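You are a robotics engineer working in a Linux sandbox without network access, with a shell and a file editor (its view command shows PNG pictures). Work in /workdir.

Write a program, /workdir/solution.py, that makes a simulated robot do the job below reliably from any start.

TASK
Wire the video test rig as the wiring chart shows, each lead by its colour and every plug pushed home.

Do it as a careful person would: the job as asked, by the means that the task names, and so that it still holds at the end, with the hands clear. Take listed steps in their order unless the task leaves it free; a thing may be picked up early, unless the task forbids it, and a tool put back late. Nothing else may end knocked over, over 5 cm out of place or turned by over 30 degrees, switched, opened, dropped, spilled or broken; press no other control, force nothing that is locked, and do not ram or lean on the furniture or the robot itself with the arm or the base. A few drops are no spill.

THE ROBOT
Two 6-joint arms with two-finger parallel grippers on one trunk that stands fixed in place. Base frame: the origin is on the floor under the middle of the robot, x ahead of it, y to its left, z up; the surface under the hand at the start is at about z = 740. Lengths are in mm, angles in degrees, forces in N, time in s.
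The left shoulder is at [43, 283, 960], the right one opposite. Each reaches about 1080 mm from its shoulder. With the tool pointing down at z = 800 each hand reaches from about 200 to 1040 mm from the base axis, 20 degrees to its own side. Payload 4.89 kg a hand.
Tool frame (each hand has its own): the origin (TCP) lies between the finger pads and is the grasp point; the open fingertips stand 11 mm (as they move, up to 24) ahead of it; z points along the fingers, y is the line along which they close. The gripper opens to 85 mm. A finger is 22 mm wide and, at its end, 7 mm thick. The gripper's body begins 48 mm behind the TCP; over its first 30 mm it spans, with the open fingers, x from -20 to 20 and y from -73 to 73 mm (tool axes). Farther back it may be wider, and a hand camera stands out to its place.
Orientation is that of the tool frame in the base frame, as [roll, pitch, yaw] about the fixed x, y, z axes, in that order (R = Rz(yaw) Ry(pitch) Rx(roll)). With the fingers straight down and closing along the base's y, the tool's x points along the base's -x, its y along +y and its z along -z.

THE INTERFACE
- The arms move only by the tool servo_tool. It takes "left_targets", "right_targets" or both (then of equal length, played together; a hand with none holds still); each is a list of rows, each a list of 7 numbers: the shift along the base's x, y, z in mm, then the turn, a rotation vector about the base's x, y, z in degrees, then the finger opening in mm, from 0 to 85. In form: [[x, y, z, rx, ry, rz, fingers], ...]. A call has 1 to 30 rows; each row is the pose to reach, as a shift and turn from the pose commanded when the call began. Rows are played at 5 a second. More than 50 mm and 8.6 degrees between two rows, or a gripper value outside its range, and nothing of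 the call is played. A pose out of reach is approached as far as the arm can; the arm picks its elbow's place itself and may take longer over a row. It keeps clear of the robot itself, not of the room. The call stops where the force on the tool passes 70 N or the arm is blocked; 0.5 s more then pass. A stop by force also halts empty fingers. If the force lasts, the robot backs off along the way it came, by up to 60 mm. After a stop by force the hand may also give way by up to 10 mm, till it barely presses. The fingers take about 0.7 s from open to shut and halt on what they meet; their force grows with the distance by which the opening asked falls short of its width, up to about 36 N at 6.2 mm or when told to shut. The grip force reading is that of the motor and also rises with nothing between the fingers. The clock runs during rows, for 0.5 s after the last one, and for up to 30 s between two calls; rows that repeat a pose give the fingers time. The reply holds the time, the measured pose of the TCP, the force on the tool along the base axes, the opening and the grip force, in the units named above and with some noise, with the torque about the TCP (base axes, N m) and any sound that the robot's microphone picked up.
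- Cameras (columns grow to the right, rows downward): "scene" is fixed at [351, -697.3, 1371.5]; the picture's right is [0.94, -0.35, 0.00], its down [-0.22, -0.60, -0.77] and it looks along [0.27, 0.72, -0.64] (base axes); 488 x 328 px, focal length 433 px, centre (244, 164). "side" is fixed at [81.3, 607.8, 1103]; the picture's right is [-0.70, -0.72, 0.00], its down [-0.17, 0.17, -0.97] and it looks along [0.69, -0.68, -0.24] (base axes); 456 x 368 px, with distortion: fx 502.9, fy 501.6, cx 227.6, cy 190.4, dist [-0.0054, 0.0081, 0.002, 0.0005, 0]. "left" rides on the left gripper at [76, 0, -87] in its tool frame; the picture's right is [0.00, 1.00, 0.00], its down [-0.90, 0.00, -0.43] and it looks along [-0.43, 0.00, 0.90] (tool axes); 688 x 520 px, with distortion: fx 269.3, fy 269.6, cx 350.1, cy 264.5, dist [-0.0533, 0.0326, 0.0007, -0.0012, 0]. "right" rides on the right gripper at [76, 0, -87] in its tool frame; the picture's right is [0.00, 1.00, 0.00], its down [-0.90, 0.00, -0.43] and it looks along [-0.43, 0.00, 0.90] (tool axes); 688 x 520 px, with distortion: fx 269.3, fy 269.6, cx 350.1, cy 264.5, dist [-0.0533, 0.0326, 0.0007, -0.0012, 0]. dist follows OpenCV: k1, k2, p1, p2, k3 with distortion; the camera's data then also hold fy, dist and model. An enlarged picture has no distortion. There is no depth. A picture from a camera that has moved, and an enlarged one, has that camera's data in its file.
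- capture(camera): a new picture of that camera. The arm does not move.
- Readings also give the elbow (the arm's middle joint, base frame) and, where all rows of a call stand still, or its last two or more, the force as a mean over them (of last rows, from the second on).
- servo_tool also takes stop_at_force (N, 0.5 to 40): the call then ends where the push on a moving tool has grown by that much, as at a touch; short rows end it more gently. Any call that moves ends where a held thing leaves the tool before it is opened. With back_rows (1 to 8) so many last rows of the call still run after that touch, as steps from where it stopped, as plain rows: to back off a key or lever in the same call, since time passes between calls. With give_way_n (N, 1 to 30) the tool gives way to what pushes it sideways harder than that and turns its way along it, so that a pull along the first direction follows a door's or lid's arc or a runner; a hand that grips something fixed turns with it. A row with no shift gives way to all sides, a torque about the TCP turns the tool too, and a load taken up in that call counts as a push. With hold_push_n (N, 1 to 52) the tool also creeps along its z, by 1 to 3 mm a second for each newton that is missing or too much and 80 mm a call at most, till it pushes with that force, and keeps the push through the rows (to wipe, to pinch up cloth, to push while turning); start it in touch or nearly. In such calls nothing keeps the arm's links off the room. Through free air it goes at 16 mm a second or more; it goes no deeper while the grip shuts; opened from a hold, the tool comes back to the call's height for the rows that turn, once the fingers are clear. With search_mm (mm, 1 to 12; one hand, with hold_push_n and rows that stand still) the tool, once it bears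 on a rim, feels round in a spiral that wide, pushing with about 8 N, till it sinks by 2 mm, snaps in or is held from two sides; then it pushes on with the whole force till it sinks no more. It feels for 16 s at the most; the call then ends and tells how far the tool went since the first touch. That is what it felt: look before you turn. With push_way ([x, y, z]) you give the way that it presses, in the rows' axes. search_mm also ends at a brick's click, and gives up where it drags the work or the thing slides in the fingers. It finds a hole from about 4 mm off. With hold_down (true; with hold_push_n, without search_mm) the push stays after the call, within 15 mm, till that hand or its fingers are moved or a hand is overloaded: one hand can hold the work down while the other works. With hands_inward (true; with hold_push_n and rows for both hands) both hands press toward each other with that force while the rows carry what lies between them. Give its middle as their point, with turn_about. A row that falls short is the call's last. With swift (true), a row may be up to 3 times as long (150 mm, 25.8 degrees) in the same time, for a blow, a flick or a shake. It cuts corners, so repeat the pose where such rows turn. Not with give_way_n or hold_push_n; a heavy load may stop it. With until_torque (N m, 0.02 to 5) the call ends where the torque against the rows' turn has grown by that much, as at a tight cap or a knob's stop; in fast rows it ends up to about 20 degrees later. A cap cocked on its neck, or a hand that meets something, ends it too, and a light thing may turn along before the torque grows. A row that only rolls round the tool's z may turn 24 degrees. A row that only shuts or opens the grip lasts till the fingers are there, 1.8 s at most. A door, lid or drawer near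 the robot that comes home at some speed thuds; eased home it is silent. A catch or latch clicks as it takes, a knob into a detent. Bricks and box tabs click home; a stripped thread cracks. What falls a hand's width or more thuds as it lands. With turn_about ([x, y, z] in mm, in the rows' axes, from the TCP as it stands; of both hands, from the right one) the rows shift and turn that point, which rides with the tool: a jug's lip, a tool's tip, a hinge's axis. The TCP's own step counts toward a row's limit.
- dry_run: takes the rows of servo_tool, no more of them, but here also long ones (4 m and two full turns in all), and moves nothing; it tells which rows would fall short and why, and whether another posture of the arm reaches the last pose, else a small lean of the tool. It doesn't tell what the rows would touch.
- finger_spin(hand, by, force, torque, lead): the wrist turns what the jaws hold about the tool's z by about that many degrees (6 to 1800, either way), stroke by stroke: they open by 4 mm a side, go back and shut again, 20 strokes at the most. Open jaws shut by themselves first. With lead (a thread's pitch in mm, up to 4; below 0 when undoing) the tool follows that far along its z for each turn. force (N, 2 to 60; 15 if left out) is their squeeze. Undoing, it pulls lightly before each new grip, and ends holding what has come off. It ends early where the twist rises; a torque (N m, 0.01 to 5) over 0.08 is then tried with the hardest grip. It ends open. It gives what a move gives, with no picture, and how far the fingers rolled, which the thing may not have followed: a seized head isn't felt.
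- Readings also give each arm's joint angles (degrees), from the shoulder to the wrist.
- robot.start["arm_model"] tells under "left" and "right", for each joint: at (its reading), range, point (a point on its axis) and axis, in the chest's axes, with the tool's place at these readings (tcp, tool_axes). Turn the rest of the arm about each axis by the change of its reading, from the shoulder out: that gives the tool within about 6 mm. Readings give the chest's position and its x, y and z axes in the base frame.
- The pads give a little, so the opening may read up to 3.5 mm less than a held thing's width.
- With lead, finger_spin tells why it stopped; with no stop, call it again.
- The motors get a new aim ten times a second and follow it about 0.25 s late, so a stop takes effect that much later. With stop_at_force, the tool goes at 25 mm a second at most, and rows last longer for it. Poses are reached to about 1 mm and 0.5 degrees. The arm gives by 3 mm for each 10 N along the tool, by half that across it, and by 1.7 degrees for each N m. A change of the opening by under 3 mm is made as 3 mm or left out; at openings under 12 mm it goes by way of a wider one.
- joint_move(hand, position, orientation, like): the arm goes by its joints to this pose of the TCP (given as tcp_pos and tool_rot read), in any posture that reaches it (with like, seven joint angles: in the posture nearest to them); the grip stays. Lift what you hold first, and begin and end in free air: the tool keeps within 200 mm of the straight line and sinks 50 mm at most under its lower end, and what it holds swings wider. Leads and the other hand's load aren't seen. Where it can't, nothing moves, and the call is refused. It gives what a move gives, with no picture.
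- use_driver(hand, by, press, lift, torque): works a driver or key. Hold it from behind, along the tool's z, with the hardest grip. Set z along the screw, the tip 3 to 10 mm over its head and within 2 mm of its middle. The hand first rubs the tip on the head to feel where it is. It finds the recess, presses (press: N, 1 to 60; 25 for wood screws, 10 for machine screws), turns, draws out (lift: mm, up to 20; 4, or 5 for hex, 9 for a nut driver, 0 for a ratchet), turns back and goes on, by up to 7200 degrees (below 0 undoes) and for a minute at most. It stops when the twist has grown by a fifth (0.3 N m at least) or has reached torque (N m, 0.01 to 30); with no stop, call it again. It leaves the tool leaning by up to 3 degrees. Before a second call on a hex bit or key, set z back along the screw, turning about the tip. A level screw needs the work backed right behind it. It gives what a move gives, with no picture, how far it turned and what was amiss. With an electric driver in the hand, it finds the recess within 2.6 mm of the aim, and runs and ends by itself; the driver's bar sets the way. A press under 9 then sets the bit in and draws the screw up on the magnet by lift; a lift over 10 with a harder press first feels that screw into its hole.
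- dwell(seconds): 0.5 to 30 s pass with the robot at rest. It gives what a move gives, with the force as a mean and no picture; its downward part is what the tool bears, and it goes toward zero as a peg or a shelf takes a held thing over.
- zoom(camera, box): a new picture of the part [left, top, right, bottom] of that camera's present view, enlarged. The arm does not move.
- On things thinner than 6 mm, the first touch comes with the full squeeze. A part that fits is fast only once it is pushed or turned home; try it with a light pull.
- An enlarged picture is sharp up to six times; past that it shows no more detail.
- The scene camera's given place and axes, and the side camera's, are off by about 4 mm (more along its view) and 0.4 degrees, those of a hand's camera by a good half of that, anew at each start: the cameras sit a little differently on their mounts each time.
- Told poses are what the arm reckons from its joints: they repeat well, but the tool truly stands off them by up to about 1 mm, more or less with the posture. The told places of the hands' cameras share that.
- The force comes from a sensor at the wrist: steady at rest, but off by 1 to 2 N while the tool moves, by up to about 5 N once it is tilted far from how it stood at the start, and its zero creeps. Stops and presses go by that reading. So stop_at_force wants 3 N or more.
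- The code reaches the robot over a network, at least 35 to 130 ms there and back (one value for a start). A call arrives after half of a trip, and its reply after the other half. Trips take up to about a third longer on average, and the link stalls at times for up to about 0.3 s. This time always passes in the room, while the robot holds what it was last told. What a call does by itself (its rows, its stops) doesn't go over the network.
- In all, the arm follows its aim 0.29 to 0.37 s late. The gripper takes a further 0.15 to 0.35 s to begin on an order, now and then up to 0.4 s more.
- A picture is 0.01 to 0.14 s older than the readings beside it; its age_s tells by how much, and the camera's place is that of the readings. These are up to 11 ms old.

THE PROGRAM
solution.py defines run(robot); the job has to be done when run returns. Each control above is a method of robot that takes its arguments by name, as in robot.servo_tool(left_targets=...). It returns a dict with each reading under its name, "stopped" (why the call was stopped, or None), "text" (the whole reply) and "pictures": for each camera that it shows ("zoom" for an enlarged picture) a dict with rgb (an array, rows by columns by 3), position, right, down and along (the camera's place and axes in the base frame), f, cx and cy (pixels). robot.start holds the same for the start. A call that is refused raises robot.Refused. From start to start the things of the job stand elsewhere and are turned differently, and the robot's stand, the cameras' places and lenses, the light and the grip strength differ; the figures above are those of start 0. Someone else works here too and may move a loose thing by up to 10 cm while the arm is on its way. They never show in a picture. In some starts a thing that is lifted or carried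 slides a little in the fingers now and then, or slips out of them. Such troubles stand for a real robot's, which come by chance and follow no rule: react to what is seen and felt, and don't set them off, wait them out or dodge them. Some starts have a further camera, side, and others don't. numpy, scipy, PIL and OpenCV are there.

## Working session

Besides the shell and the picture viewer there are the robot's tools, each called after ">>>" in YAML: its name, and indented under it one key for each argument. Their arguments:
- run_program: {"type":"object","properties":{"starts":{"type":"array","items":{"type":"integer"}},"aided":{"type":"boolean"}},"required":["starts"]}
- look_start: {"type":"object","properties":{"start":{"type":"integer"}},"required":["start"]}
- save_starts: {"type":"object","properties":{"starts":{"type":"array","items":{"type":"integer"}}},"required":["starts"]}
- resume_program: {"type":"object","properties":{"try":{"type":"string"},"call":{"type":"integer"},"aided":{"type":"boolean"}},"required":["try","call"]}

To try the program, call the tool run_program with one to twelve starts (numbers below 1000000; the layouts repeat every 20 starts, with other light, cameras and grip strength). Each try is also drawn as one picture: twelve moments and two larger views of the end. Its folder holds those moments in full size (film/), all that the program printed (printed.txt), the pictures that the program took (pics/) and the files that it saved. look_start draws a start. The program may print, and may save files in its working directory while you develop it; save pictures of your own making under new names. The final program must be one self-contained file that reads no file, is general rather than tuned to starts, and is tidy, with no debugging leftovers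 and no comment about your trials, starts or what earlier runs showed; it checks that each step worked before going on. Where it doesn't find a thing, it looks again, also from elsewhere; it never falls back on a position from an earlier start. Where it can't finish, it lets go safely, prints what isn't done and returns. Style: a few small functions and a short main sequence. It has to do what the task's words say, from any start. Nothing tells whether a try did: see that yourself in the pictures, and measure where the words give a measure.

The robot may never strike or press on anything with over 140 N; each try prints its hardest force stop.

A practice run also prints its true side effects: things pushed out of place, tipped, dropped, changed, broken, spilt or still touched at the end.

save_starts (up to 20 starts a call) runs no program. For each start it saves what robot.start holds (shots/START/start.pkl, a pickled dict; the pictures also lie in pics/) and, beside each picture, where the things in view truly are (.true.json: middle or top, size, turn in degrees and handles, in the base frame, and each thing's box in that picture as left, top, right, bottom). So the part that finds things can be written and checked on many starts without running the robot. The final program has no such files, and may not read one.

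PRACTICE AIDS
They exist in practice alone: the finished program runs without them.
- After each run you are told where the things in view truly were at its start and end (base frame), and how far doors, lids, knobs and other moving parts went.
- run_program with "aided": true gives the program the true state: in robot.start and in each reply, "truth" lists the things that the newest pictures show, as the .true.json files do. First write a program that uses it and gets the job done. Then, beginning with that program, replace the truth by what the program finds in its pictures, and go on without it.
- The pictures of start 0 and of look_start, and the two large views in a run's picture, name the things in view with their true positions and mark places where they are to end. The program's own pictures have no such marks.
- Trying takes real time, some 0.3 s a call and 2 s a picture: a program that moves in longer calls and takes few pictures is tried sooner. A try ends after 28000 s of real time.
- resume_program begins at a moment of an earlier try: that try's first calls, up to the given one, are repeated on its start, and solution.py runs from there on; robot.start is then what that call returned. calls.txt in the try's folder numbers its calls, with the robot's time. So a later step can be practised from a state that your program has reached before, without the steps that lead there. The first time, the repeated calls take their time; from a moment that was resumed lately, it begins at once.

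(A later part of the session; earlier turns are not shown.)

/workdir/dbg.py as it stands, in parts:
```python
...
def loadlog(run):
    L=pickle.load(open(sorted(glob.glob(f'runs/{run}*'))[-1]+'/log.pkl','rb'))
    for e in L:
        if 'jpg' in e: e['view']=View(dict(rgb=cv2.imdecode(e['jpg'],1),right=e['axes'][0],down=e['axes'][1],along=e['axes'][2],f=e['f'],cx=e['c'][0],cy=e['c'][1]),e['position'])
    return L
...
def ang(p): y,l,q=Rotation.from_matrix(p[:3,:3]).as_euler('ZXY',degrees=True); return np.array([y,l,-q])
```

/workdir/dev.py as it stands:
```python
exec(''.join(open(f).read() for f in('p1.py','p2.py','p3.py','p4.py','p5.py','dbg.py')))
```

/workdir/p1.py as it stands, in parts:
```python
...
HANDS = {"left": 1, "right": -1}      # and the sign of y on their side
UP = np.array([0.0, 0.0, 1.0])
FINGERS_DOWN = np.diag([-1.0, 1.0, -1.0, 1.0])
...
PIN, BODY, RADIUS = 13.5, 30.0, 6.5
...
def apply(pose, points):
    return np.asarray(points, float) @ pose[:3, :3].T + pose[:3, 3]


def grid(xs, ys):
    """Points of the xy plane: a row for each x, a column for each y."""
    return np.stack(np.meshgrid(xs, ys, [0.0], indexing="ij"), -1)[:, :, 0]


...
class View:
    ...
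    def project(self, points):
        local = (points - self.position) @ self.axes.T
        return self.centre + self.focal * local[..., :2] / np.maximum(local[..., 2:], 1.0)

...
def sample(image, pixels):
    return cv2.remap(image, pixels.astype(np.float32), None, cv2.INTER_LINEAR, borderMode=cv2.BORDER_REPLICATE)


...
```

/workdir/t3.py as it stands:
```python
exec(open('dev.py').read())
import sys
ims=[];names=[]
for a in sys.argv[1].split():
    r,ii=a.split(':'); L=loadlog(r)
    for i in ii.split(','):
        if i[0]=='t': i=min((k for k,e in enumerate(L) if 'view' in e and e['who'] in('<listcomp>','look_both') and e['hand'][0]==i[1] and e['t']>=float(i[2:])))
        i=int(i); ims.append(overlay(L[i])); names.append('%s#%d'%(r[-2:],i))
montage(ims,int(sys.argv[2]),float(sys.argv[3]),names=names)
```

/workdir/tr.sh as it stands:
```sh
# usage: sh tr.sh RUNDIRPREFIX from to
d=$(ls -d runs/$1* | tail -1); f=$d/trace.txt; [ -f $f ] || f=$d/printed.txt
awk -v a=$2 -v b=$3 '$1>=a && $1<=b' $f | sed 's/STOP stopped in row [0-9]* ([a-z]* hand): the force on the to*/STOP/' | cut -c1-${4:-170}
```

>>> run_program:
  starts: [66,67,69,71,72,73,74,75,76,77]
  aided: true

```text
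start 66: the program ran to its end; ended at 1368 s after 534 calls; force stops 0; side effects: none; picture: runs/027_start66/film.png
truly, at the start (base frame, mm): video lead middle [677.0, -7.0, 753.0]; jack plug middle [679.0, 225.0, 756.0], turned -68.0 degrees; jack plug middle [676.0, -239.0, 756.0], turned -14.0 degrees; audio lead middle [645.0, -152.0, 753.0]; jack plug middle [647.0, 79.0, 756.0], turned -70.0 degrees; jack plug middle [644.0, -385.0, 756.0], turned -48.0 degrees; video lead middle [615.0, -18.0, 753.0]; jack plug middle [617.0, 214.0, 756.0], turned -70.0 degrees; jack plug middle [614.0, -250.0, 756.0], turned -48.0 degrees; video lead middle [583.0, -138.0, 753.0]; jack plug middle [585.0, 94.0, 756.0], turned -67.0 degrees; jack plug middle [582.0, -370.0, 756.0], turned -25.0 degrees; audio lead middle [554.0, 0.0, 753.0]; jack plug middle [555.0, 232.0, 756.0], turned -40.0 degrees; jack plug middle [552.0, -232.0, 756.0], turned -19.0 degrees; video lead middle [521.0, -150.0, 753.0]
truly, at the end (base frame, mm): video lead middle [587.0, -93.0, 769.0]; jack plug middle [706.0, -13.0, 792.0], turned 73.0 degrees; jack plug middle [705.0, -177.0, 792.0], turned 101.0 degrees; audio lead middle [586.0, 137.0, 770.0]; jack plug middle [707.0, 186.0, 792.0], turned 76.0 degrees; jack plug middle [706.0, 83.0, 792.0], turned 132.0 degrees; video lead middle [583.0, -307.0, 770.0]; jack plug middle [704.0, -253.0, 792.0], turned 44.0 degrees; jack plug middle [703.0, -365.0, 792.0], turned 144.0 degrees; video lead middle [598.0, -79.0, 778.0]; jack plug middle [706.0, 51.0, 792.0], turned -74.0 degrees; jack plug middle [704.0, -209.0, 792.0], turned -175.0 degrees; audio lead middle [586.0, 175.0, 772.0]; jack plug middle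 [707.0, 230.0, 792.0], turned 96.0 degrees; jack plug middle [707.0, 115.0, 792.0], turned 46.0 degrees; video lead middle [584.0, -76.0, 770.0]
snapped 14 max gap 2.2

start 67: the program ran to its end; ended at 1168 s after 480 calls; force stops 0; side effects: none; picture: runs/027_start67/film.png
truly, at the start (base frame, mm): video lead middle [728.0, 193.0, 753.0]; jack plug middle [730.0, 425.0, 756.0], turned -68.0 degrees; jack plug middle [725.0, -39.0, 756.0], turned -15.0 degrees; audio lead middle [695.0, 48.0, 753.0]; jack plug middle [697.0, 279.0, 756.0], turned -70.0 degrees; jack plug middle [692.0, -185.0, 756.0], turned -48.0 degrees; video lead middle [665.0, 182.0, 753.0]; jack plug middle [668.0, 414.0, 756.0], turned -70.0 degrees; jack plug middle [663.0, -50.0, 756.0], turned -48.0 degrees; video lead middle [633.0, 62.0, 753.0]; jack plug middle [636.0, 294.0, 756.0], turned -67.0 degrees; jack plug middle [631.0, -170.0, 756.0], turned -26.0 degrees; audio lead middle [604.0, 200.0, 753.0]; jack plug middle [606.0, 432.0, 756.0], turned -40.0 degrees; jack plug middle [601.0, -32.0, 756.0], turned -19.0 degrees; video lead middle [571.0, 51.0, 753.0]
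truly, at the end (base frame, mm): video lead middle [636.0, 107.0, 769.0]; jack plug middle [756.0, 187.0, 792.0], turned -46.0 degrees; jack plug middle [754.0, 22.0, 792.0], turned -91.0 degrees; audio lead middle [637.0, 337.0, 770.0]; jack plug middle [758.0, 386.0, 792.0], turned 77.0 degrees; jack plug middle [757.0, 282.0, 792.0], turned -89.0 degrees; video lead middle [632.0, -106.0, 770.0]; jack plug middle [753.0, -53.0, 792.0], turned 63.0 degrees; jack plug middle [752.0, -165.0, 792.0], turned -108.0 degrees; video lead middle [648.0, 121.0, 778.0]; jack plug middle [757.0, 251.0, 792.0], turned 72.0 degrees; jack plug middle [754.0, -9.0, 792.0], turned 111.0 degrees; audio lead middle [637.0, 378.0, 772.0]; jack plug middle [759.0, 430.0, 792.0], turned 153.0 degrees; jack plug middle [757.0, 315.0, 792.0], turned -89.0 degrees; video lead middle [634.0, 124.0, 771.0]
snapped 14 max gap 2.4

start 69: the program ran to its end; ended at 1290 s after 506 calls; force stops 0; side effects: none; picture: runs/027_start69/film.png
truly, at the start (base frame, mm): video lead middle [679.0, 56.0, 753.0]; jack plug middle [683.0, 288.0, 756.0], turned -150.0 degrees; jack plug middle [676.0, -176.0, 756.0], turned 1.0 degrees; audio lead middle [646.0, -90.0, 753.0]; jack plug middle [649.0, 142.0, 756.0], turned -151.0 degrees; jack plug middle [642.0, -322.0, 756.0], turned -5.0 degrees; video lead middle [617.0, 45.0, 753.0]; jack plug middle [620.0, 277.0, 756.0], turned -150.0 degrees; jack plug middle [613.0, -187.0, 756.0], turned -3.0 degrees; video lead middle [584.0, -75.0, 753.0]; jack plug middle [588.0, 157.0, 756.0], turned -146.0 degrees; jack plug middle [581.0, -307.0, 756.0], turned -5.0 degrees; audio lead middle [555.0, 64.0, 753.0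]; jack plug middle [559.0, 296.0, 756.0], turned -144.0 degrees; jack plug middle [552.0, -168.0, 756.0], turned -3.0 degrees; video lead middle [522.0, -86.0, 753.0]
truly, at the end (base frame, mm): video lead middle [587.0, -30.0, 769.0]; jack plug middle [706.0, 49.0, 792.0], turned 50.0 degrees; jack plug middle [705.0, -115.0, 792.0], turned 166.0 degrees; audio lead middle [587.0, 200.0, 771.0]; jack plug middle [707.0, 247.0, 792.0], turned 46.0 degrees; jack plug middle [708.0, 144.0, 792.0], turned 155.0 degrees; video lead middle [583.0, -242.0, 770.0]; jack plug middle [704.0, -191.0, 792.0], turned -42.0 degrees; jack plug middle [702.0, -303.0, 792.0], turned 168.0 degrees; video lead middle [598.0, -17.0, 779.0]; jack plug middle [707.0, 112.0, 792.0], turned 26.0 degrees; jack plug middle [704.0, -147.0, 792.0], turned 98.0 degrees; audio lead middle [587.0, 237.0, 772.0]; jack plug middle [708.0, 291.0, 792.0], turned -144.0 degrees; jack plug middle [708.0, 177.0, 792.0], turned -16.0 degrees; video lead middle [585.0, -13.0, 771.0]
snapped 14 max gap 3.1

start 71: the program ran to its end; ended at 1177 s after 478 calls; force stops 0; side effects: none; picture: runs/027_start71/film.png
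truly, at the start (base frame, mm): video lead middle [696.0, 97.0, 753.0]; jack plug middle [693.0, 329.0, 756.0], turned -67.0 degrees; jack plug middle [697.0, -135.0, 756.0], turned -13.0 degrees; audio lead middle [666.0, -50.0, 753.0]; jack plug middle [664.0, 182.0, 756.0], turned -69.0 degrees; jack plug middle [668.0, -282.0, 756.0], turned -47.0 degrees; video lead middle [633.0, 84.0, 753.0]; jack plug middle [631.0, 316.0, 756.0], turned -69.0 degrees; jack plug middle [636.0, -148.0, 756.0], turned -47.0 degrees; video lead middle [604.0, -36.0, 753.0]; jack plug middle [602.0, 196.0, 756.0], turned -66.0 degrees; jack plug middle [606.0, -268.0, 756.0], turned -25.0 degrees; audio lead middle [572.0, 102.0, 753.0]; jack plug middle [569.0, 334.0, 756.0], turned -39.0 degrees; jack plug middle [573.0, -130.0, 756.0], turned -18.0 degrees; video lead middle [542.0, -49.0, 753.0]
truly, at the end (base frame, mm): video lead middle [607.0, 8.0, 770.0]; jack plug middle [724.0, 90.0, 792.0], turned 79.0 degrees; jack plug middle [726.0, -73.0, 792.0], turned 91.0 degrees; audio lead middle [602.0, 239.0, 770.0]; jack plug middle [723.0, 290.0, 792.0], turned 80.0 degrees; jack plug middle [723.0, 186.0, 792.0], turned 143.0 degrees; video lead middle [607.0, -203.0, 770.0]; jack plug middle [726.0, -149.0, 792.0], turned 54.0 degrees; jack plug middle [727.0, -261.0, 792.0], turned -171.0 degrees; video lead middle [617.0, 23.0, 777.0]; jack plug middle [724.0, 154.0, 792.0], turned -4.0 degrees; jack plug middle [726.0, -105.0, 792.0], turned -100.0 degrees; audio lead middle [602.0, 277.0, 772.0]; jack plug middle [722.0, 334.0, 792.0], turned -115.0 degrees; jack plug middle [723.0, 218.0, 792.0], turned -153.0 degrees; video lead middle [604.0, 26.0, 770.0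]
snapped 14 max gap -0.1

start 72: the program ran to its end; ended at 1106 s after 432 calls; force stops 0; side effects: none; picture: runs/027_start72/film.png
truly, at the start (base frame, mm): video lead middle [674.0, 40.0, 753.0]; jack plug middle [673.0, 272.0, 756.0], turned -68.0 degrees; jack plug middle [674.0, -192.0, 756.0], turned -14.0 degrees; audio lead middle [643.0, -106.0, 753.0]; jack plug middle [642.0, 126.0, 756.0], turned -69.0 degrees; jack plug middle [643.0, -338.0, 756.0], turned -47.0 degrees; video lead middle [611.0, 28.0, 753.0]; jack plug middle [611.0, 260.0, 756.0], turned -69.0 degrees; jack plug middle [612.0, -204.0, 756.0], turned -47.0 degrees; video lead middle [581.0, -92.0, 753.0]; jack plug middle [580.0, 140.0, 756.0], turned -67.0 degrees; jack plug middle [581.0, -324.0, 756.0], turned -25.0 degrees; audio lead middle [550.0, 46.0, 753.0]; jack plug middle [549.0, 278.0, 756.0], turned -39.0 degrees; jack plug middle [550.0, -186.0, 756.0], turned -18.0 degrees; video lead middle [519.0, -104.0, 753.0]
truly, at the end (base frame, mm): video lead middle [584.0, -47.0, 769.0]; jack plug middle [702.0, 34.0, 792.0], turned 37.0 degrees; jack plug middle [702.0, -130.0, 792.0], turned 149.0 degrees; audio lead middle [581.0, 183.0, 770.0]; jack plug middle [702.0, 233.0, 792.0], turned 64.0 degrees; jack plug middle [702.0, 130.0, 792.0], turned -163.0 degrees; video lead middle [584.0, -261.0, 767.0]; jack plug middle [702.0, -206.0, 792.0], turned 47.0 degrees; jack plug middle [703.0, -318.0, 792.0], turned 104.0 degrees; video lead middle [595.0, -33.0, 778.0]; jack plug middle [702.0, 98.0, 792.0], turned -40.0 degrees; jack plug middle [702.0, -162.0, 792.0], turned 151.0 degrees; audio lead middle [580.0, 222.0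, 772.0]; jack plug middle [701.0, 277.0, 792.0], turned 156.0 degrees; jack plug middle [702.0, 162.0, 792.0], turned -15.0 degrees; video lead middle [581.0, -30.0, 770.0]
snapped 14 max gap 0.2

start 73: the program ran to its end; ended at 1418 s after 556 calls; force stops 0; side effects: none; picture: runs/027_start73/film.png
truly, at the start (base frame, mm): video lead middle [690.0, 94.0, 753.0]; jack plug middle [697.0, 326.0, 756.0], turned -70.0 degrees; jack plug middle [682.0, -138.0, 756.0], turned -16.0 degrees; audio lead middle [654.0, -51.0, 753.0]; jack plug middle [662.0, 181.0, 756.0], turned -71.0 degrees; jack plug middle [647.0, -283.0, 756.0], turned -49.0 degrees; video lead middle [627.0, 84.0, 753.0]; jack plug middle [635.0, 316.0, 756.0], turned -71.0 degrees; jack plug middle [620.0, -148.0, 756.0], turned -49.0 degrees; video lead middle [593.0, -35.0, 753.0]; jack plug middle [600.0, 197.0, 756.0], turned -69.0 degrees; jack plug middle [585.0, -267.0, 756.0], turned -27.0 degrees; audio lead middle [566.0, 104.0, 753.0]; jack plug middle [574.0, 336.0, 756.0], turned -41.0 degrees; jack plug middle [558.0, -128.0, 756.0], turned -20.0 degrees; video lead middle [530.0, -45.0, 753.0]
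truly, at the end (base frame, mm): video lead middle [598.0, 10.0, 769.0]; jack plug middle [719.0, 88.0, 792.0], turned 76.0 degrees; jack plug middle [713.0, -77.0, 792.0], turned -127.0 degrees; audio lead middle [604.0, 241.0, 770.0]; jack plug middle [726.0, 286.0, 792.0], turned -83.0 degrees; jack plug middle [722.0, 184.0, 792.0], turned 146.0 degrees; video lead middle [589.0, -203.0, 770.0]; jack plug middle [711.0, -153.0, 792.0], turned 67.0 degrees; jack plug middle [707.0, -265.0, 792.0], turned 109.0 degrees; video lead middle [610.0, 25.0, 778.0]; jack plug middle [721.0, 152.0, 792.0], turned 60.0 degrees; jack plug middle [712.0, -109.0, 792.0], turned -162.0 degrees; audio lead middle [607.0, 276.0, 771.0]; jack plug middle [727.0, 330.0, 792.0], turned 109.0 degrees; jack plug middle [724.0, 216.0, 792.0], turned 82.0 degrees; video lead middle [596.0, 28.0, 770.0]
snapped 14 max gap 0.4

start 74: the program ran to its end; ended at 1300 s after 520 calls; force stops 0; side effects: none; picture: runs/027_start74/film.png
truly, at the start (base frame, mm): video lead middle [741.0, -6.0, 753.0]; jack plug middle [738.0, 226.0, 756.0], turned -67.0 degrees; jack plug middle [743.0, -238.0, 756.0], turned -13.0 degrees; audio lead middle [711.0, -152.0, 753.0]; jack plug middle [708.0, 79.0, 756.0], turned -69.0 degrees; jack plug middle [714.0, -384.0, 756.0], turned -47.0 degrees; video lead middle [679.0, -19.0, 753.0]; jack plug middle [676.0, 213.0, 756.0], turned -69.0 degrees; jack plug middle [681.0, -251.0, 756.0], turned -47.0 degrees; video lead middle [649.0, -139.0, 753.0]; jack plug middle [646.0, 93.0, 756.0], turned -66.0 degrees; jack plug middle [652.0, -371.0, 756.0], turned -24.0 degrees; audio lead middle [617.0, -2.0, 753.0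]; jack plug middle [614.0, 230.0, 756.0], turned -39.0 degrees; jack plug middle [619.0, -234.0, 756.0], turned -18.0 degrees; video lead middle [587.0, -152.0, 753.0]
truly, at the end (base frame, mm): video lead middle [652.0, -95.0, 769.0]; jack plug middle [769.0, -12.0, 792.0], turned 64.0 degrees; jack plug middle [771.0, -176.0, 792.0], turned 103.0 degrees; audio lead middle [647.0, 136.0, 770.0]; jack plug middle [767.0, 187.0, 792.0], turned 82.0 degrees; jack plug middle [768.0, 84.0, 792.0], turned -145.0 degrees; video lead middle [654.0, -305.0, 768.0]; jack plug middle [772.0, -252.0, 792.0], turned -83.0 degrees; jack plug middle [774.0, -364.0, 792.0], turned 162.0 degrees; video lead middle [663.0, -80.0, 778.0]; jack plug middle [769.0, 52.0, 792.0], turned -77.0 degrees; jack plug middle [772.0, -208.0, 792.0], turned 128.0 degrees; audio lead middle [646.0, 174.0, 772.0]; jack plug middle [766.0, 231.0, 792.0], turned -104.0 degrees; jack plug middle [768.0, 115.0, 792.0], turned 30.0 degrees; video lead middle [649.0, -77.0, 770.0]
snapped 14 max gap 0.3

start 75: the program ran to its end; ended at 1294 s after 513 calls; force stops 0; side effects: none; picture: runs/027_start75/film.png
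truly, at the start (base frame, mm): video lead middle [689.0, 3.0, 753.0]; jack plug middle [695.0, 235.0, 756.0], turned -149.0 degrees; jack plug middle [683.0, -229.0, 756.0], turned 5.0 degrees; audio lead middle [654.0, -142.0, 753.0]; jack plug middle [660.0, 90.0, 756.0], turned -143.0 degrees; jack plug middle [649.0, -374.0, 756.0], turned 11.0 degrees; video lead middle [627.0, -7.0, 753.0]; jack plug middle [633.0, 224.0, 756.0], turned -142.0 degrees; jack plug middle [621.0, -239.0, 756.0], turned 9.0 degrees; video lead middle [593.0, -127.0, 753.0]; jack plug middle [599.0, 105.0, 756.0], turned -140.0 degrees; jack plug middle [587.0, -359.0, 756.0], turned 9.0 degrees; audio lead middle [565.0, 12.0, 753.0]; jack plug middle [571.0, 244.0, 756.0], turned -135.0 degrees; jack plug middle [560.0, -220.0, 756.0], turned 8.0 degrees; video lead middle [531.0, -137.0, 753.0]
truly, at the end (base frame, mm): video lead middle [597.0, -82.0, 769.0]; jack plug middle [717.0, -3.0, 792.0], turned 74.0 degrees; jack plug middle [713.0, -168.0, 792.0], turned 92.0 degrees; audio lead middle [600.0, 149.0, 770.0]; jack plug middle [722.0, 195.0, 792.0], turned 77.0 degrees; jack plug middle [720.0, 93.0, 792.0], turned 130.0 degrees; video lead middle [590.0, -291.0, 769.0]; jack plug middle [711.0, -244.0, 792.0], turned 18.0 degrees; jack plug middle [709.0, -356.0, 792.0], turned -104.0 degrees; video lead middle [609.0, -68.0, 778.0]; jack plug middle [719.0, 61.0, 792.0], turned 64.0 degrees; jack plug middle [712.0, -200.0, 792.0], turned -116.0 degrees; audio lead middle [601.0, 186.0, 772.0]; jack plug middle [724.0, 239.0, 792.0], turned 154.0 degrees; jack plug middle [720.0, 125.0, 792.0], turned -37.0 degrees; video lead middle [595.0, -64.0, 770.0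]
snapped 14 max gap 2.2

start 76: the program ran to its end; ended at 2291 s after 878 calls; force stops 0; side effects: none; picture: runs/027_start76/film.png
truly, at the start (base frame, mm): video lead middle [692.0, 98.0, 753.0]; jack plug middle [692.0, 330.0, 756.0], turned -59.0 degrees; jack plug middle [692.0, -134.0, 756.0], turned -20.0 degrees; audio lead middle [661.0, -48.0, 753.0]; jack plug middle [661.0, 184.0, 756.0], turned -62.0 degrees; jack plug middle [661.0, -280.0, 756.0], turned -53.0 degrees; video lead middle [630.0, 86.0, 753.0]; jack plug middle [630.0, 318.0, 756.0], turned -62.0 degrees; jack plug middle [630.0, -146.0, 756.0], turned -53.0 degrees; video lead middle [599.0, -34.0, 753.0]; jack plug middle [599.0, 198.0, 756.0], turned -63.0 degrees; jack plug middle [599.0, -266.0, 756.0], turned -32.0 degrees; audio lead middle [568.0, 104.0, 753.0]; jack plug middle [568.0, 336.0, 756.0], turned -40.0 degrees; jack plug middle [568.0, -128.0, 756.0], turned -24.0 degrees; video lead middle [537.0, -46.0, 753.0]
truly, at the end (base frame, mm): video lead middle [602.0, 15.0, 770.0]; jack plug middle [720.0, 93.0, 792.0], turned -90.0 degrees; jack plug middle [720.0, -72.0, 792.0], turned -91.0 degrees; audio lead middle [641.0, -274.0, 752.0]; jack plug middle [648.0, -63.0, 756.0], turned -11.0 degrees; jack plug middle [674.0, -307.0, 757.0], turned 6.0 degrees; video lead middle [608.0, -184.0, 773.0]; jack plug middle [720.0, -148.0, 792.0], turned 76.0 degrees; jack plug middle [720.0, -260.0, 792.0], turned -93.0 degrees; video lead middle [616.0, 19.0, 776.0]; jack plug middle [720.0, 156.0, 792.0], turned 63.0 degrees; jack plug middle [720.0, -105.0, 792.0], turned -124.0 degrees; audio lead middle [601.0, 281.0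, 770.0]; jack plug middle [720.0, 335.0, 792.0], turned 55.0 degrees; jack plug middle [721.0, 221.0, 792.0], turned 23.0 degrees; video lead middle [591.0, -163.0, 766.0]
snapped 10 max gap inf
Not done: one orange plug is not home in its socket.
Not done: one orange plug is not home in its socket.
Not done: one yellow plug is not home in its socket.
Not done: one yellow plug is not home in its socket.

start 77: the program ran to its end; ended at 1270 s after 501 calls; force stops 0; side effects: none; picture: runs/027_start77/film.png
truly, at the start (base frame, mm): video lead middle [692.0, 98.0, 753.0]; jack plug middle [692.0, 330.0, 756.0], turned -59.0 degrees; jack plug middle [692.0, -134.0, 756.0], turned -20.0 degrees; audio lead middle [661.0, -48.0, 753.0]; jack plug middle [661.0, 184.0, 756.0], turned -62.0 degrees; jack plug middle [661.0, -280.0, 756.0], turned -53.0 degrees; video lead middle [630.0, 86.0, 753.0]; jack plug middle [630.0, 318.0, 756.0], turned -62.0 degrees; jack plug middle [630.0, -146.0, 756.0], turned -53.0 degrees; video lead middle [599.0, -34.0, 753.0]; jack plug middle [599.0, 198.0, 756.0], turned -63.0 degrees; jack plug middle [599.0, -266.0, 756.0], turned -32.0 degrees; audio lead middle [568.0, 104.0, 753.0]; jack plug middle [568.0, 336.0, 756.0], turned -40.0 degrees; jack plug middle [568.0, -128.0, 756.0], turned -24.0 degrees; video lead middle [537.0, -46.0, 753.0]
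truly, at the end (base frame, mm): video lead middle [602.0, 11.0, 769.0]; jack plug middle [720.0, 93.0, 792.0], turned 30.0 degrees; jack plug middle [720.0, -72.0, 792.0], turned -122.0 degrees; audio lead middle [600.0, 241.0, 770.0]; jack plug middle [720.0, 291.0, 792.0], turned 40.0 degrees; jack plug middle [720.0, 189.0, 792.0], turned -158.0 degrees; video lead middle [600.0, -202.0, 770.0]; jack plug middle [720.0, -148.0, 792.0], turned -38.0 degrees; jack plug middle [720.0, -260.0, 792.0], turned -148.0 degrees; video lead middle [613.0, 25.0, 778.0]; jack plug middle [720.0, 157.0, 792.0], turned 59.0 degrees; jack plug middle [720.0, -104.0, 792.0], turned 164.0 degrees; audio lead middle [600.0, 279.0, 771.0]; jack plug middle [720.0, 335.0, 792.0], turned -102.0 degrees; jack plug middle [720.0, 221.0, 792.0], turned 52.0 degrees; video lead middle [599.0, 29.0, 770.0]
snapped 14 max gap 3.3
```

```bash
cd /workdir; python stats4.py 027 520; grep -c FLANKED runs/027*/trace.txt
```

```text
027_start66
    36 blue: T36 F(r,carry0 0.5) !carry T127 @-64,306,6/90 @-65,-184,7/-89 * *
    258 yellow: T258 pull !carry T344 @-195,162,6/90 @-195,-329,6/-90 F(r,carry0 1.0) !carry T438 @-194,164,5/86 @-192,-322,7/-89 * *
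    566 green: T566 F(r,carry1 0.3) !carry T654 @-225,304,6/90 @-219,-182,9/-91 * *
    779 red: T779 F(r,carry0 0.7) !carry T865 @-132,177,5/92 @-136,-312,6/-90 * *
027_start67
    156 yellow: T156 pull F(r,carry0 0.9) !carry T241 @-196,161,6/88 @-192,-325,6/-89 * *
    482 red: T482 F(l,carry1 0.4) !carry T569 @-182,143,5/89 @-132,-324,5/-100 * *
    950 white: T950 F(r,carry1 0.7) !carry T1040 @-166,311,5/87 @-182,-168,7/-74 * *
027_start69
    35 blue: T35 !pick T131 @-61,306,6/72 @-56,-149,9/-102 !pick T232 @-57,308,6/57 @-66,-121,6/-94 * *
    706 orange: T706 F(l,carry1 0.8) !carry T806 @-177,112,6/76 @-63,-338,7/-83 * *
    945 purple: T945 F(r,carry0 0.8) !carry T1032 @-100,296,8/85 @-100,-185,7/-88 * *
027_start71
    281 green: T281 F(r,carry0 0.9) !carry T364 @-226,302,5/90 @-226,-186,6/-91 * *
    501 red: T501 F(l,carry0 0.7) !carry T584 @-135,166,6/90 @-131,-319,8/-93 * *
    703 orange: T703 F(l,carry0 0.8) !carry T790 @-91,156,5/91 @-66,-332,7/-78 * *
027_start72
    164 yellow: T164 F(r,carry0 0.7) !carry T252 @-193,164,7/87 @-197,-320,6/-90 * *
    746 purple: T746 F(l,carry0 0.8) !carry T837 @-105,282,5/89 @-104,-198,6/-80 * *
027_start73
    36 blue: T36 F(r,carry0 0.9) !carry T127 @-67,304,5/88 @-65,-179,7/-91 * *
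    260 yellow: T260 pull !carry moved(4,-1) T346 @-196,160,6/88 @-196,-328,7/-91 * *
    480 green: T480 F(r,carry1 0.5) !carry T570 @-224,302,6/89 @-212,-180,6/-90 * *
    808 orange: T808 F(l,carry0 0.5) !carry T896 @-88,156,6/90 @-70,-330,7/-82 * *
    1195 white: T1195 F(l,carry1 0.2) !carry T1284 @-173,293,6/85 @-166,-181,7/-77 * *
027_start74
    34 blue: T34 F(r,carry1 0.8) !carry T134 @-52,322,7/66 @-138,-136,7/-83 * *
    381 green: T381 F(r,carry0 0.5) !carry T466 @-221,305,7/90 @-230,-183,7/-92 * *
    588 red: T588 F(l,carry1 0.4) !carry T677 @-186,151,8/94 @-139,-322,8/-101 * *
    803 orange: T803 F(l,carry0 0.9) !carry T891 @-94,159,9/92 @-74,-330,7/-84 * *
027_start75
    36 blue: T36 F(r,carry1 0.7) !carry T134 @-67,312,6/102 @-158,-151,9/-91 !pick T236 @-81,318,6/116 @-149,-107,4/-112 * *
    600 red: T600 F(r,carry1 0.8) !carry T691 @-123,182,6/59 @-181,-272,7/-89 * *
    938 purple: T938 F(r,carry1 0.5) !carry T1030 @-110,298,6/105 @-128,-148,7/-56 * *
027_start76
    45 blue: T45 F(l,carry0 0.7) SLIP !carry T132 @-64,298,4/89 @-65,-196,5/-91 * *
    260 yellow: T260 !pick T326 !pick @-208,-341,7/-126 T401 !pick @-210,-342,7/-131 T473 !pick @-211,-342,5/-136 T544 !pick @-214,-340,6/-153 T618 !pick @-214,-340,6/-168 T693 !pick @-214,-340,7/-176 T775 !pick @-215,-339,7/172
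    954 red: T954 pull !carry T1041 @-135,174,4/90 @-133,-318,6/-90 * *
    1162 orange: T1162 !pick T1231 !pick @-54,-339,7/-61 T1304 !pick @-54,-322,7/10 T1374 !pick @-56,-320,7/32 T1445 !pick @-58,-320,6/47 T1519 !pick @-64,-321,5/65 T1590 !pick @-66,-321,6/77 T1662 !pick @-67,-322,6/86
    1721 purple: T1721 SLIP !carry T1806 @-105,272,5/87 @-100,-208,7/-91 * *
    1944 white: T1944 !pick T2047 @-148,313,6/48 @-169,-105,6/-106 F(l,carry1 0.7) !carry T2149 @-176,328,6/73 @-173,-110,8/-119 * *
027_start77
    35 blue: T35 F(l,carry0 0.6) !carry T125 @-66,300,6/92 @-68,-186,7/-90 * *
    490 red: T490 F(r,carry0 0.9) !carry T575 @-131,175,5/91 @-132,-312,6/-89 * *
    698 orange: T698 F(l,carry0 0.6) !carry T786 @-87,156,6/90 @-70,-331,6/-79 * *
    1048 white: T1048 F(l,carry1 0.2) !carry T1138 @-172,307,7/86 @-164,-180,4/-81 * *
runs/027_start66/trace.txt:0
runs/027_start67/trace.txt:0
runs/027_start69/trace.txt:0
runs/027_start71/trace.txt:0
runs/027_start72/trace.txt:0
runs/027_start73/trace.txt:0
runs/027_start74/trace.txt:1
runs/027_start75/trace.txt:1
runs/027_start76/trace.txt:2
runs/027_start77/trace.txt:0
```

```bash
cd /workdir && sh tr.sh 027_start76 0 402 190 | cut -c1-190; grep -hE "carry .*STOP" runs/027*/trace.txt | cut -c1-200
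```

```text
   33 rig [732.2  37.2 749.9] -0.3 {'left': array([ 75. ,   2.3, -86.3]), 'right': array([ 72.9,  -1.4, -87. ])} woworgbyygbrpp
   33 [[   0.    -0.1   -0.2   -0.3    0.4    0.3    0.3    0.2   -0.7    0.    -0.1   -0.1   -0.2    0.3]
   45 wire blue
   45 take
   54 pick blue left
   56    #28,30 plug blue c0.44 a[89.7 -0.  -0.7] at [-42.  307.4   4.7]
   56    plan [-17.    8.2] [-16.   0.] clear 6.4 cords 99.0 | [-22.2  25.4] [-3. 14.] clear 5.9 cords 99.0 |
   73    set_down l [-50.4 290.4  27.6] F[-0.6 -0.1  0.6] g21.4 STOP
   76    set_down l [-67.3 285.3  26.8] F[ 0.3 -0.7  0.1] g21.4 STOP
   78 pick blue right
   80    #37,39 plug blue c0.52 a[-89.8   0.   -0.6] at [ -40.  -185.7    5.7]
   80    plan [-17.   -8.2] [16.  0.] clear 4.2 cords 1.5 | [-22.2 -25.4] [ 3. 14.] clear 3.9 cords -3.0 |
   97    set_down r [ -48.  -168.5   27.4] F[-0.6  0.6  0.1] g22.4 STOP
  101    set_down r [ -65.2 -163.7   28. ] F[ 1.4 -0.1  3. ] g22.4 STOP
  103 carry True
  105    FAULT drop left carry 0 0.7 [-68.  285.1  70.8]
  109 put_down
  110    put_down l [-67.1 285.7 111.9] F[-0.1 -0.1 -0.6] g0.0 r [ -64.5 -163.9  114.3] F[ 0.   0.2 -0.6] g0.0 STOP! stopped in row 3 (right hand): the held thing left the tool; the commande
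  119   -> carry False
  122    again blue [-0.3 -0.2  0. ]
  132    again blue [0.1 0.3 0. ]
  132 take
  146 pick blue left
  148    #65,67 plug blue c0.45 a[88.7  0.  -0.8] at [-64.3 298.1   4.3]
  148    plan [-22.   1.] [-2. 14.] clear 3.2 cords 12.1 | [-22.1   1.4] [-3. 14.] clear 4.9 cords 11.2 |
  168    set_down l [-66.3 275.9  26.7] F[ 0.2 -0.5  0.8] g22.1 STOP
  170 pick blue right
  171    #72,74 plug blue c0.49 a[-91.1  -0.   -1.5] at [ -65.2 -195.5    4.6]
  171    plan [-22.2  -2. ] [ 4. 14.] clear 5.3 cords -3.3 | [-22.   -4.4] [ 3. 14.] clear 6.7 cords -3.3 |
  190    set_down r [ -66.9 -172.5   30. ] F[-0.7  0.4  1.9] g22.1 STOP
  190    FLANKED
  193    set_down r [ -68.7 -173.3   27.4] F[0.1 0.2 0.7] g22.1 STOP
  196 carry True
  220 insert right blue
  223    #88 held blue c0.39 d[-0.7 -0.4  0.1] a[-0.9 -0.  -0.2]
  223    #89 ring c0.56 d[ 0.1  0.  -0.7] at [   0.1 -110.    41.6]
  231    enter r tip [8.4 0.4 0.1] F[ 0.7  1.7 -0.3] g12.9 STOP
  235    press_home r tip [14.7  0.4 -0.4] F[-0.4  1.6  0.1] g12.9 STOP heard: snap
  241 insert left blue
  244    #100 held blue c0.49 d[-0.7  0.  -0.5] a[ 0.1 -0.   0.5]
  244    #101 ring c0.55 d[-0.6 -0.3  0.1] at [-0.6 54.7 42.4]
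  252    enter l tip [ 9.3 -0.1 -0.7] F[ 0.6 -1.3 -0.2] g12.9 STOP
  256    press_home l tip [15.3 -0.3 -0.8] F[-2.2 -0.8 -0.9] g12.9 STOP heard: snap
  260 wire yellow
  260 take
  270 pick yellow left
  270   -> pick None
  270 pick yellow right
  272    #120,122 plug yellow c0.57 a[-89.9   0.    0. ] at [-194.6 -330.3    7.5]
  272    plan [-21.9   0. ] [ 0. 14.] clear 99.0 cords 99.0 | [-21.9   0. ] [ 0. 14.] clear 99.0 cords 99.0 |
  291    set_down r [-193.9 -309.1   25.9] F[0.5 0.4 0.4] g22.1 STOP
  302    take r [-194.9 -308.6  235.9] F[-0.2  0.2  0. ] g12.9 
  302 put_down
  309    set_down r [-193.3 -309.2   26.3] F[-0.3 -0.1  0.3] g12.9 STOP
  317    again yellow [-0.2 -2.2  0. ]
  326    again yellow [1.4 0.7 0. ]
  326 take
  345 pick yellow left
  345   -> pick None
  345 pick yellow right
  347    #150,152 plug yellow c0.56 a[-125.9   -0.1    0.9] at [-207.9 -341.     7.2]
  347    plan [-21.9  -0. ] [ 0. 14.] clear 79.9 cords 16.7 | [-21.9  -0. ] [ 0. 14.] clear 79.9 cords 16.7 |
  366    set_down r [-195.  -323.6   25.6] F[-0.3  0.2  1.1] g21.4 STOP
  377    take r [-194.7 -323.4  235.4] F[ 0.4  0.4 -0.3] g12.9 
  377 put_down
  384    set_down r [-195.1 -324.3   26. ] F[0.7 0.9 1. ] g12.9 STOP
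  392    again yellow [0. 0. 0.]
  401    again yellow [ 0. -0.  0.]
  401 take
  313    carry l [-195.8  140.7   64.6] F[ 0.9 -1.1  0.7] g12.7 r [-195.8 -305.8   64.6] F[ 0.4 -0.4  0. ] g12.7 STOP
  211    carry l [-196.4  136.    61.5] F[-0.8 -5.  -1.7] g12.9 r [-192.5 -306.7   61.4] F[-0.7  5.7  0.1] g12.9 STOP
  315    carry l [-195.3  139.4   63. ] F[ 0.  -0.7  0.2] g12.7 r [-196.  -305.1   64. ] F[0.2 0.9 1.1] g12.7 STOP
 1010    carry l [-134.6  152.3   64.4] F[ 1.  -1.   0.5] g12.9 r [-133.2 -294.6   62.7] F[-1.   0.5 -0.3] g12.9 STOP
 1779    carry l [-103.3  273.5   85.8] F[ 0.6  0.9 -0.4] g0.0 r [-102.1 -176.7   85.4] F[ 0.2  1.  -1.9] g13.2 STOP! stopped in row 3 (left hand): the held thing left the tool; the commanded p
```

```bash
cd /workdir && python t3.py "027_start76:tl260,tr260,117,119,tl1162,tr1162" 2 0.8; python - <<'E'
exec(open('/workdir/dev.py').read())
L=loadlog('027_start76')
for k in range(112,122): print(k,L[k]['who'],L[k].get('hand'),L[k]['t'])
E
```

```text
112 servo None 263.7
113 look_both left 263.7
114 look_both right 263.7
115 servo None 266.0
116 look_both left 266.0
117 look_both right 266.0
118 servo None 269.7
119 locate left 269.7
120 locate right 269.7
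121 servo None 271.5
```

View /workdir/v/a.png

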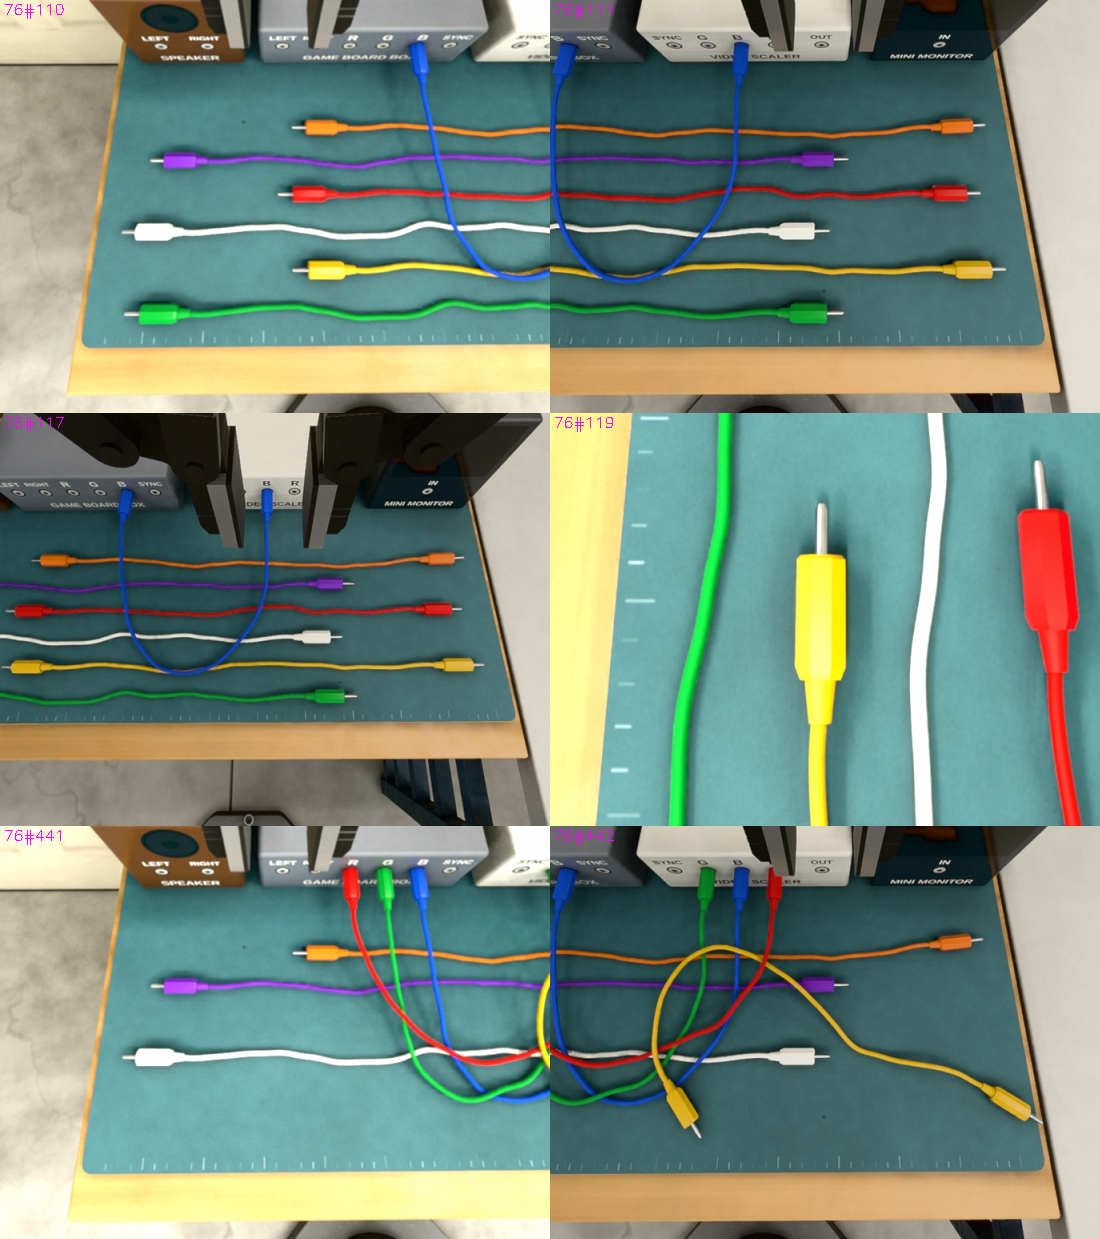

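```bash
cd /workdir; cat > t5.py <<'E'
exec(open('dev.py').read())
import sys,glob
rows=[]
seen=set()
for d in sorted(glob.glob('runs/01[4-8]*')+glob.glob('runs/02[67]*')):
    st=d.split('start')[1]
    if st in seen: continue
    seen.add(st)
    L=loadlog(d[5:])
    for hand in HANDS:
        E=[e for e in L if e['who']=='locate' and e['hand']==hand]
        mats=[]; cols={}
        for e in E:
            v=e['view']; m=np.median(v.rgb.reshape(-1,3),0); mats.append(m)
            if e['fits']:
                f=e['fits'][0]
                px=sample(v.rgb,v.project(apply(f[3],grid(np.linspace(-26,-4,8),np.linspace(-2,2,3))+UP*RADIUS))).reshape(-1,3)
                cols.setdefault(f[1],np.median(px,0))
        m=np.median(mats,0)
        def h(c): 
            if c not in cols: return '      --      '
            x=cols[c]; H=cv2.cvtColor(np.float32([[x]])/255,cv2.COLOR_RGB2HSV)[0,0]; return '%3d,%3d,%3d h%2d'%(*x,H[0])
        rows.append((m[1],'%s %s mat %3d,%3d,%3d | r %s | o %s | y %s | p %s'%(st,hand[0],*m,h('red'),h('orange'),h('yellow'),h('purple'))))
rows.sort()
print(len(rows))
for k,r in enumerate(rows):
    if k<5 or k>len(rows)-16 or k%8==0: print(r[1])
E
python t5.py
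```

```text
numpy/_core/fromnumeric.py:3860: RuntimeWarning: Mean of empty slice.
  return _methods._mean(a, axis=axis, dtype=dtype,
numpy/_core/_methods.py:144: RuntimeWarning: invalid value encountered in scalar divide
  ret = ret.dtype.type(ret / rcount)
Traceback (most recent call last):
  File "/workdir/t5.py", line 23, in <module>
    rows.append((m[1],'%s %s mat %3d,%3d,%3d | r %s | o %s | y %s | p %s'%(st,hand[0],*m,h('red'),h('orange'),h('yellow'),h('purple'))))
                 ~^^^
IndexError: invalid index to scalar variable.
```

```bash
cd /workdir && sed -i "s/        m=np.median(mats,0)/        if not mats: continue\n        m=np.median(mats,0)/" t5.py && python t5.py
```

```text
70
66 r mat  48, 76, 79 | r 199, 18,  9 h 2 | o 216,100,  8 h26 | y 225,170, 15 h44 | p 104, 30,147 h277
44 l mat  48, 79, 82 | r 192, 30, 26 h 1 | o 227,112, 29 h25 | y 196,153, 26 h44 | p 110, 44,160 h274
50 l mat  49, 80, 82 | r 180, 34, 29 h 1 | o 208,102, 21 h25 | y 212,167, 38 h44 | p 108, 50,158 h271
64 r mat  50, 81, 81 | r 202, 19, 10 h 2 | o 216,101,  8 h26 | y 228,172,  5 h44 | p 114, 35,158 h278
77 r mat  47, 82, 86 | r 186, 18, 12 h 2 | o 201, 98, 10 h27 | y 217,170,  8 h46 | p 108, 36,163 h274
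42 r mat  44, 86, 93 | r 190, 14, 13 h 0 | o 215,107,  6 h28 | y 240,193,  7 h48 | p 111, 37,181 h270
47 r mat  55, 91, 95 | r 189, 21, 16 h 1 | o 236,117, 23 h26 | y 223,174, 20 h45 | p 108, 38,162 h273
47 l mat  63, 94, 94 | r 234, 60, 54 h 2 | o 251,131, 60 h22 | y 234,185, 69 h42 | p 130, 64,181 h273
76 r mat  60, 97, 95 | r 219, 27, 19 h 2 | o 243,122, 26 h26 | y 228,179, 24 h45 | p 115, 41,169 h274
40 l mat  65,102,102 | r 209, 59, 58 h 0 | o       --       | y 205,168, 84 h41 | p       --      
69 l mat  70,103,104 | r 234, 58, 55 h 1 | o 254,140, 68 h23 | y 254,213, 90 h44 | p 150, 80,222 h269
55 r mat  70,106,107 | r 201, 31, 28 h 1 | o 215,111, 45 h23 | y 227,181, 68 h42 | p 118, 44,172 h274
45 r mat  67,107,110 | r 228, 24, 18 h 1 | o 255,128, 27 h26 | y 254,199, 32 h45 | p 135, 48,193 h276
61 r mat  70,107,110 | r 234, 32, 27 h 1 | o 237,120, 45 h23 | y 230,180, 59 h42 | p 132, 48,196 h274
50 r mat  68,108,110 | r 196, 16,  8 h 2 | o 254,132, 45 h24 | y 227,175,  6 h45 | p 124, 40,180 h275
60 r mat  67,108,108 | r 226, 27, 21 h 1 | o 229,114, 22 h26 | y 242,194, 48 h45 | p 126, 47,189 h273
74 l mat  69,109,110 | r 233, 61, 55 h 2 | o 225,124, 64 h22 | y 252,208, 93 h43 | p 139, 72,202 h271
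74 r mat  70,109,107 | r 227, 28, 20 h 2 | o 254,134, 34 h27 | y 254,201, 39 h45 | p 131, 48,187 h275
68 l mat  76,111,102 | r 254, 47, 31 h 4 | o 255,138, 53 h25 | y 255,203, 53 h44 | p 138, 58,177 h280
54 l mat  74,112,114 | r 232, 71, 66 h 1 | o 251,140, 84 h20 | y 247,202,104 h41 | p 150, 79,211 h272
65 r mat  72,117,111 | r 240, 33, 17 h 4 | o 250,131, 35 h26 | y 254,214, 45 h48 | p 137, 53,202 h273
69 r mat  77,120,117 | r 234, 26, 20 h 1 | o 254,145, 34 h30 | y 255,227, 34 h52 | p 137, 50,190 h277
60 l mat  80,122,119 | r 248, 64, 59 h 1 | o 236,127, 66 h21 | y 250,202, 92 h41 | p 157, 77,223 h272
55 l mat  82,122,125 | r 254, 81, 78 h 1 | o 254,147, 86 h21 | y 254,206,109 h40 | p 166, 86,232 h272
40 r mat  80,125,126 | r 216, 28, 24 h 1 | o       --       | y 253,201, 56 h44 | p       --      
76 l mat  97,154,155 | r 254, 92, 83 h 3 | o       --       | y       --       | p 183, 94,254 h273
```

```bash
cd /workdir && cat > t6.py <<'E'
exec(open('dev.py').read())
import sys,glob
for r in sys.argv[1:]:
    L=loadlog(r)
    for hand in HANDS:
        print(r,hand,'over',[int(np.median(e['view'].rgb[100:260,100:500,1])) for e in L if e['who']=='look_both' and e['hand']==hand and abs(ang(e['tool']@FINGERS_DOWN)[2]+5)<1][:34])
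        print(r,hand,'loc',[int(np.median(e['view'].rgb[...,1])) for e in L if e['who']=='locate' and e['hand']==hand][:34])
E
python t6.py 027_start76 027_start69 027_start66; ls runs/027_start76/pics | head; cat runs/027_start76/pics/$(ls runs/027_start76/pics | grep json | sed -n 12p) | head -c 700
```

```text
027_start76 left over [170, 175, 149, 176, 167, 151, 162, 163, 170, 177, 159, 169, 176, 174, 171, 171, 184, 160, 180, 152, 176, 176, 168, 163, 151, 169, 182, 166, 167, 178, 195, 174, 162, 147]
027_start76 left loc [141, 157, 155, 153, 173, 165, 135, 141, 146, 153, 154, 149, 178, 163, 168, 172, 174, 183, 148, 149, 155, 134, 154, 139, 148, 131, 139, 159, 166, 154, 159, 156, 160, 156]
027_start76 right over [109, 117, 100, 111, 113, 106, 114, 99, 105, 116, 106, 107, 100, 100, 96, 106, 110, 112, 101, 107, 102, 118, 109, 113, 103, 111, 101, 113, 106, 101, 113, 105, 109, 104]
027_start76 right loc [75, 76, 86, 87, 100, 104, 100, 120, 105, 117, 99, 122, 104, 119, 103, 102, 114, 118, 113, 106, 99, 114, 99, 94, 92, 96, 101, 92, 85, 87, 87, 98, 94, 94]
027_start69 left over [121, 124, 121, 113, 132, 114, 122, 128, 120, 119, 123, 117, 123]
027_start69 left loc [102, 101, 102, 106, 100, 111, 119, 121, 133, 127, 116, 115, 105, 103, 131, 117, 110, 110, 111, 112, 121, 111]
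027_start69 right over [125, 135, 128, 137, 134, 137, 136, 142, 134, 142, 137, 131, 140]
027_start69 right loc [98, 101, 112, 108, 111, 118, 124, 134, 126, 133, 116, 128, 116, 121, 112, 118, 119, 125, 112, 126, 115, 127]
027_start66 left over [100, 101, 98, 93, 91, 87, 88, 91, 96, 96, 104, 92, 85, 95]
027_start66 left loc [74, 76, 86, 81, 91, 91, 94, 90, 104, 101, 93, 90, 105, 92, 88, 95, 97, 101, 83, 85, 95, 87, 96, 96]
027_start66 right over [88, 92, 88, 101, 90, 84, 96, 93, 89, 100, 90, 97, 91, 91]
027_start66 right loc [71, 73, 81, 78, 94, 88, 92, 103, 87, 96, 95, 98, 83, 97, 85, 75, 81, 91, 75, 77, 78, 84, 75, 81]
000_left.json
000_left.png
000_right.json
000_right.png
000_scene.json
000_scene.png
000_side.json
000_side.png
002_zoom.json
002_zoom.png
{"position": [584.6, 227.0, 1093.8], "right": [0.0066, 1.0, -0.0005], "down": [0.9346, -0.006, 0.3554], "along": [0.3554, -0.0028, -0.9347], "f": 438.4, "cx": 346.4, "cy": 417.1, "age_s": 0.03}
```

>>> save_starts:
  starts: [200,201,202,203,204,205,206,207,208,209,210,211,212,213,214,215,216,217,218,219]

```text
shots/200: start.pkl, pics/000_scene.true.json, pics/000_right.true.json, pics/000_left.true.json, pics/000_side.true.json
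shots/201: start.pkl, pics/000_scene.true.json, pics/000_right.true.json, pics/000_left.true.json, pics/000_side.true.json
shots/202: start.pkl, pics/000_scene.true.json, pics/000_right.true.json, pics/000_left.true.json, pics/000_side.true.json
shots/203: start.pkl, pics/000_scene.true.json, pics/000_right.true.json, pics/000_left.true.json, pics/000_side.true.json
shots/204: start.pkl, pics/000_scene.true.json, pics/000_right.true.json, pics/000_left.true.json, pics/000_side.true.json
shots/205: start.pkl, pics/000_scene.true.json, pics/000_right.true.json, pics/000_left.true.json, pics/000_side.true.json
shots/206: start.pkl, pics/000_scene.true.json, pics/000_right.true.json, pics/000_left.true.json, pics/000_side.true.json
shots/207: start.pkl, pics/000_scene.true.json, pics/000_right.true.json, pics/000_left.true.json, pics/000_side.true.json
shots/208: start.pkl, pics/000_scene.true.json, pics/000_right.true.json, pics/000_left.true.json, pics/000_side.true.json
shots/209: start.pkl, pics/000_scene.true.json, pics/000_right.true.json, pics/000_left.true.json, pics/000_side.true.json
shots/210: start.pkl, pics/000_scene.true.json, pics/000_right.true.json, pics/000_left.true.json, pics/000_side.true.json
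shots/211: start.pkl, pics/000_scene.true.json, pics/000_right.true.json, pics/000_left.true.json, pics/000_side.true.json
shots/212: start.pkl, pics/000_scene.true.json, pics/000_right.true.json, pics/000_left.true.json, pics/000_side.true.json
shots/213: start.pkl, pics/000_scene.true.json, pics/000_right.true.json, pics/000_left.true.json, pics/000_side.true.json
shots/214: start.pkl, pics/000_scene.true.json, pics/000_right.true.json, pics/000_left.true.json, pics/000_side.true.json
shots/215: start.pkl, pics/000_scene.true.json, pics/000_right.true.json, pics/000_left.true.json, pics/000_side.true.json
shots/216: start.pkl, pics/000_scene.true.json, pics/000_right.true.json, pics/000_left.true.json, pics/000_side.true.json
shots/217: start.pkl, pics/000_scene.true.json, pics/000_right.true.json, pics/000_left.true.json, pics/000_side.true.json
shots/218: start.pkl, pics/000_scene.true.json, pics/000_right.true.json, pics/000_left.true.json, pics/000_side.true.json
shots/219: start.pkl, pics/000_scene.true.json, pics/000_right.true.json, pics/000_left.true.json, pics/000_side.true.json
```

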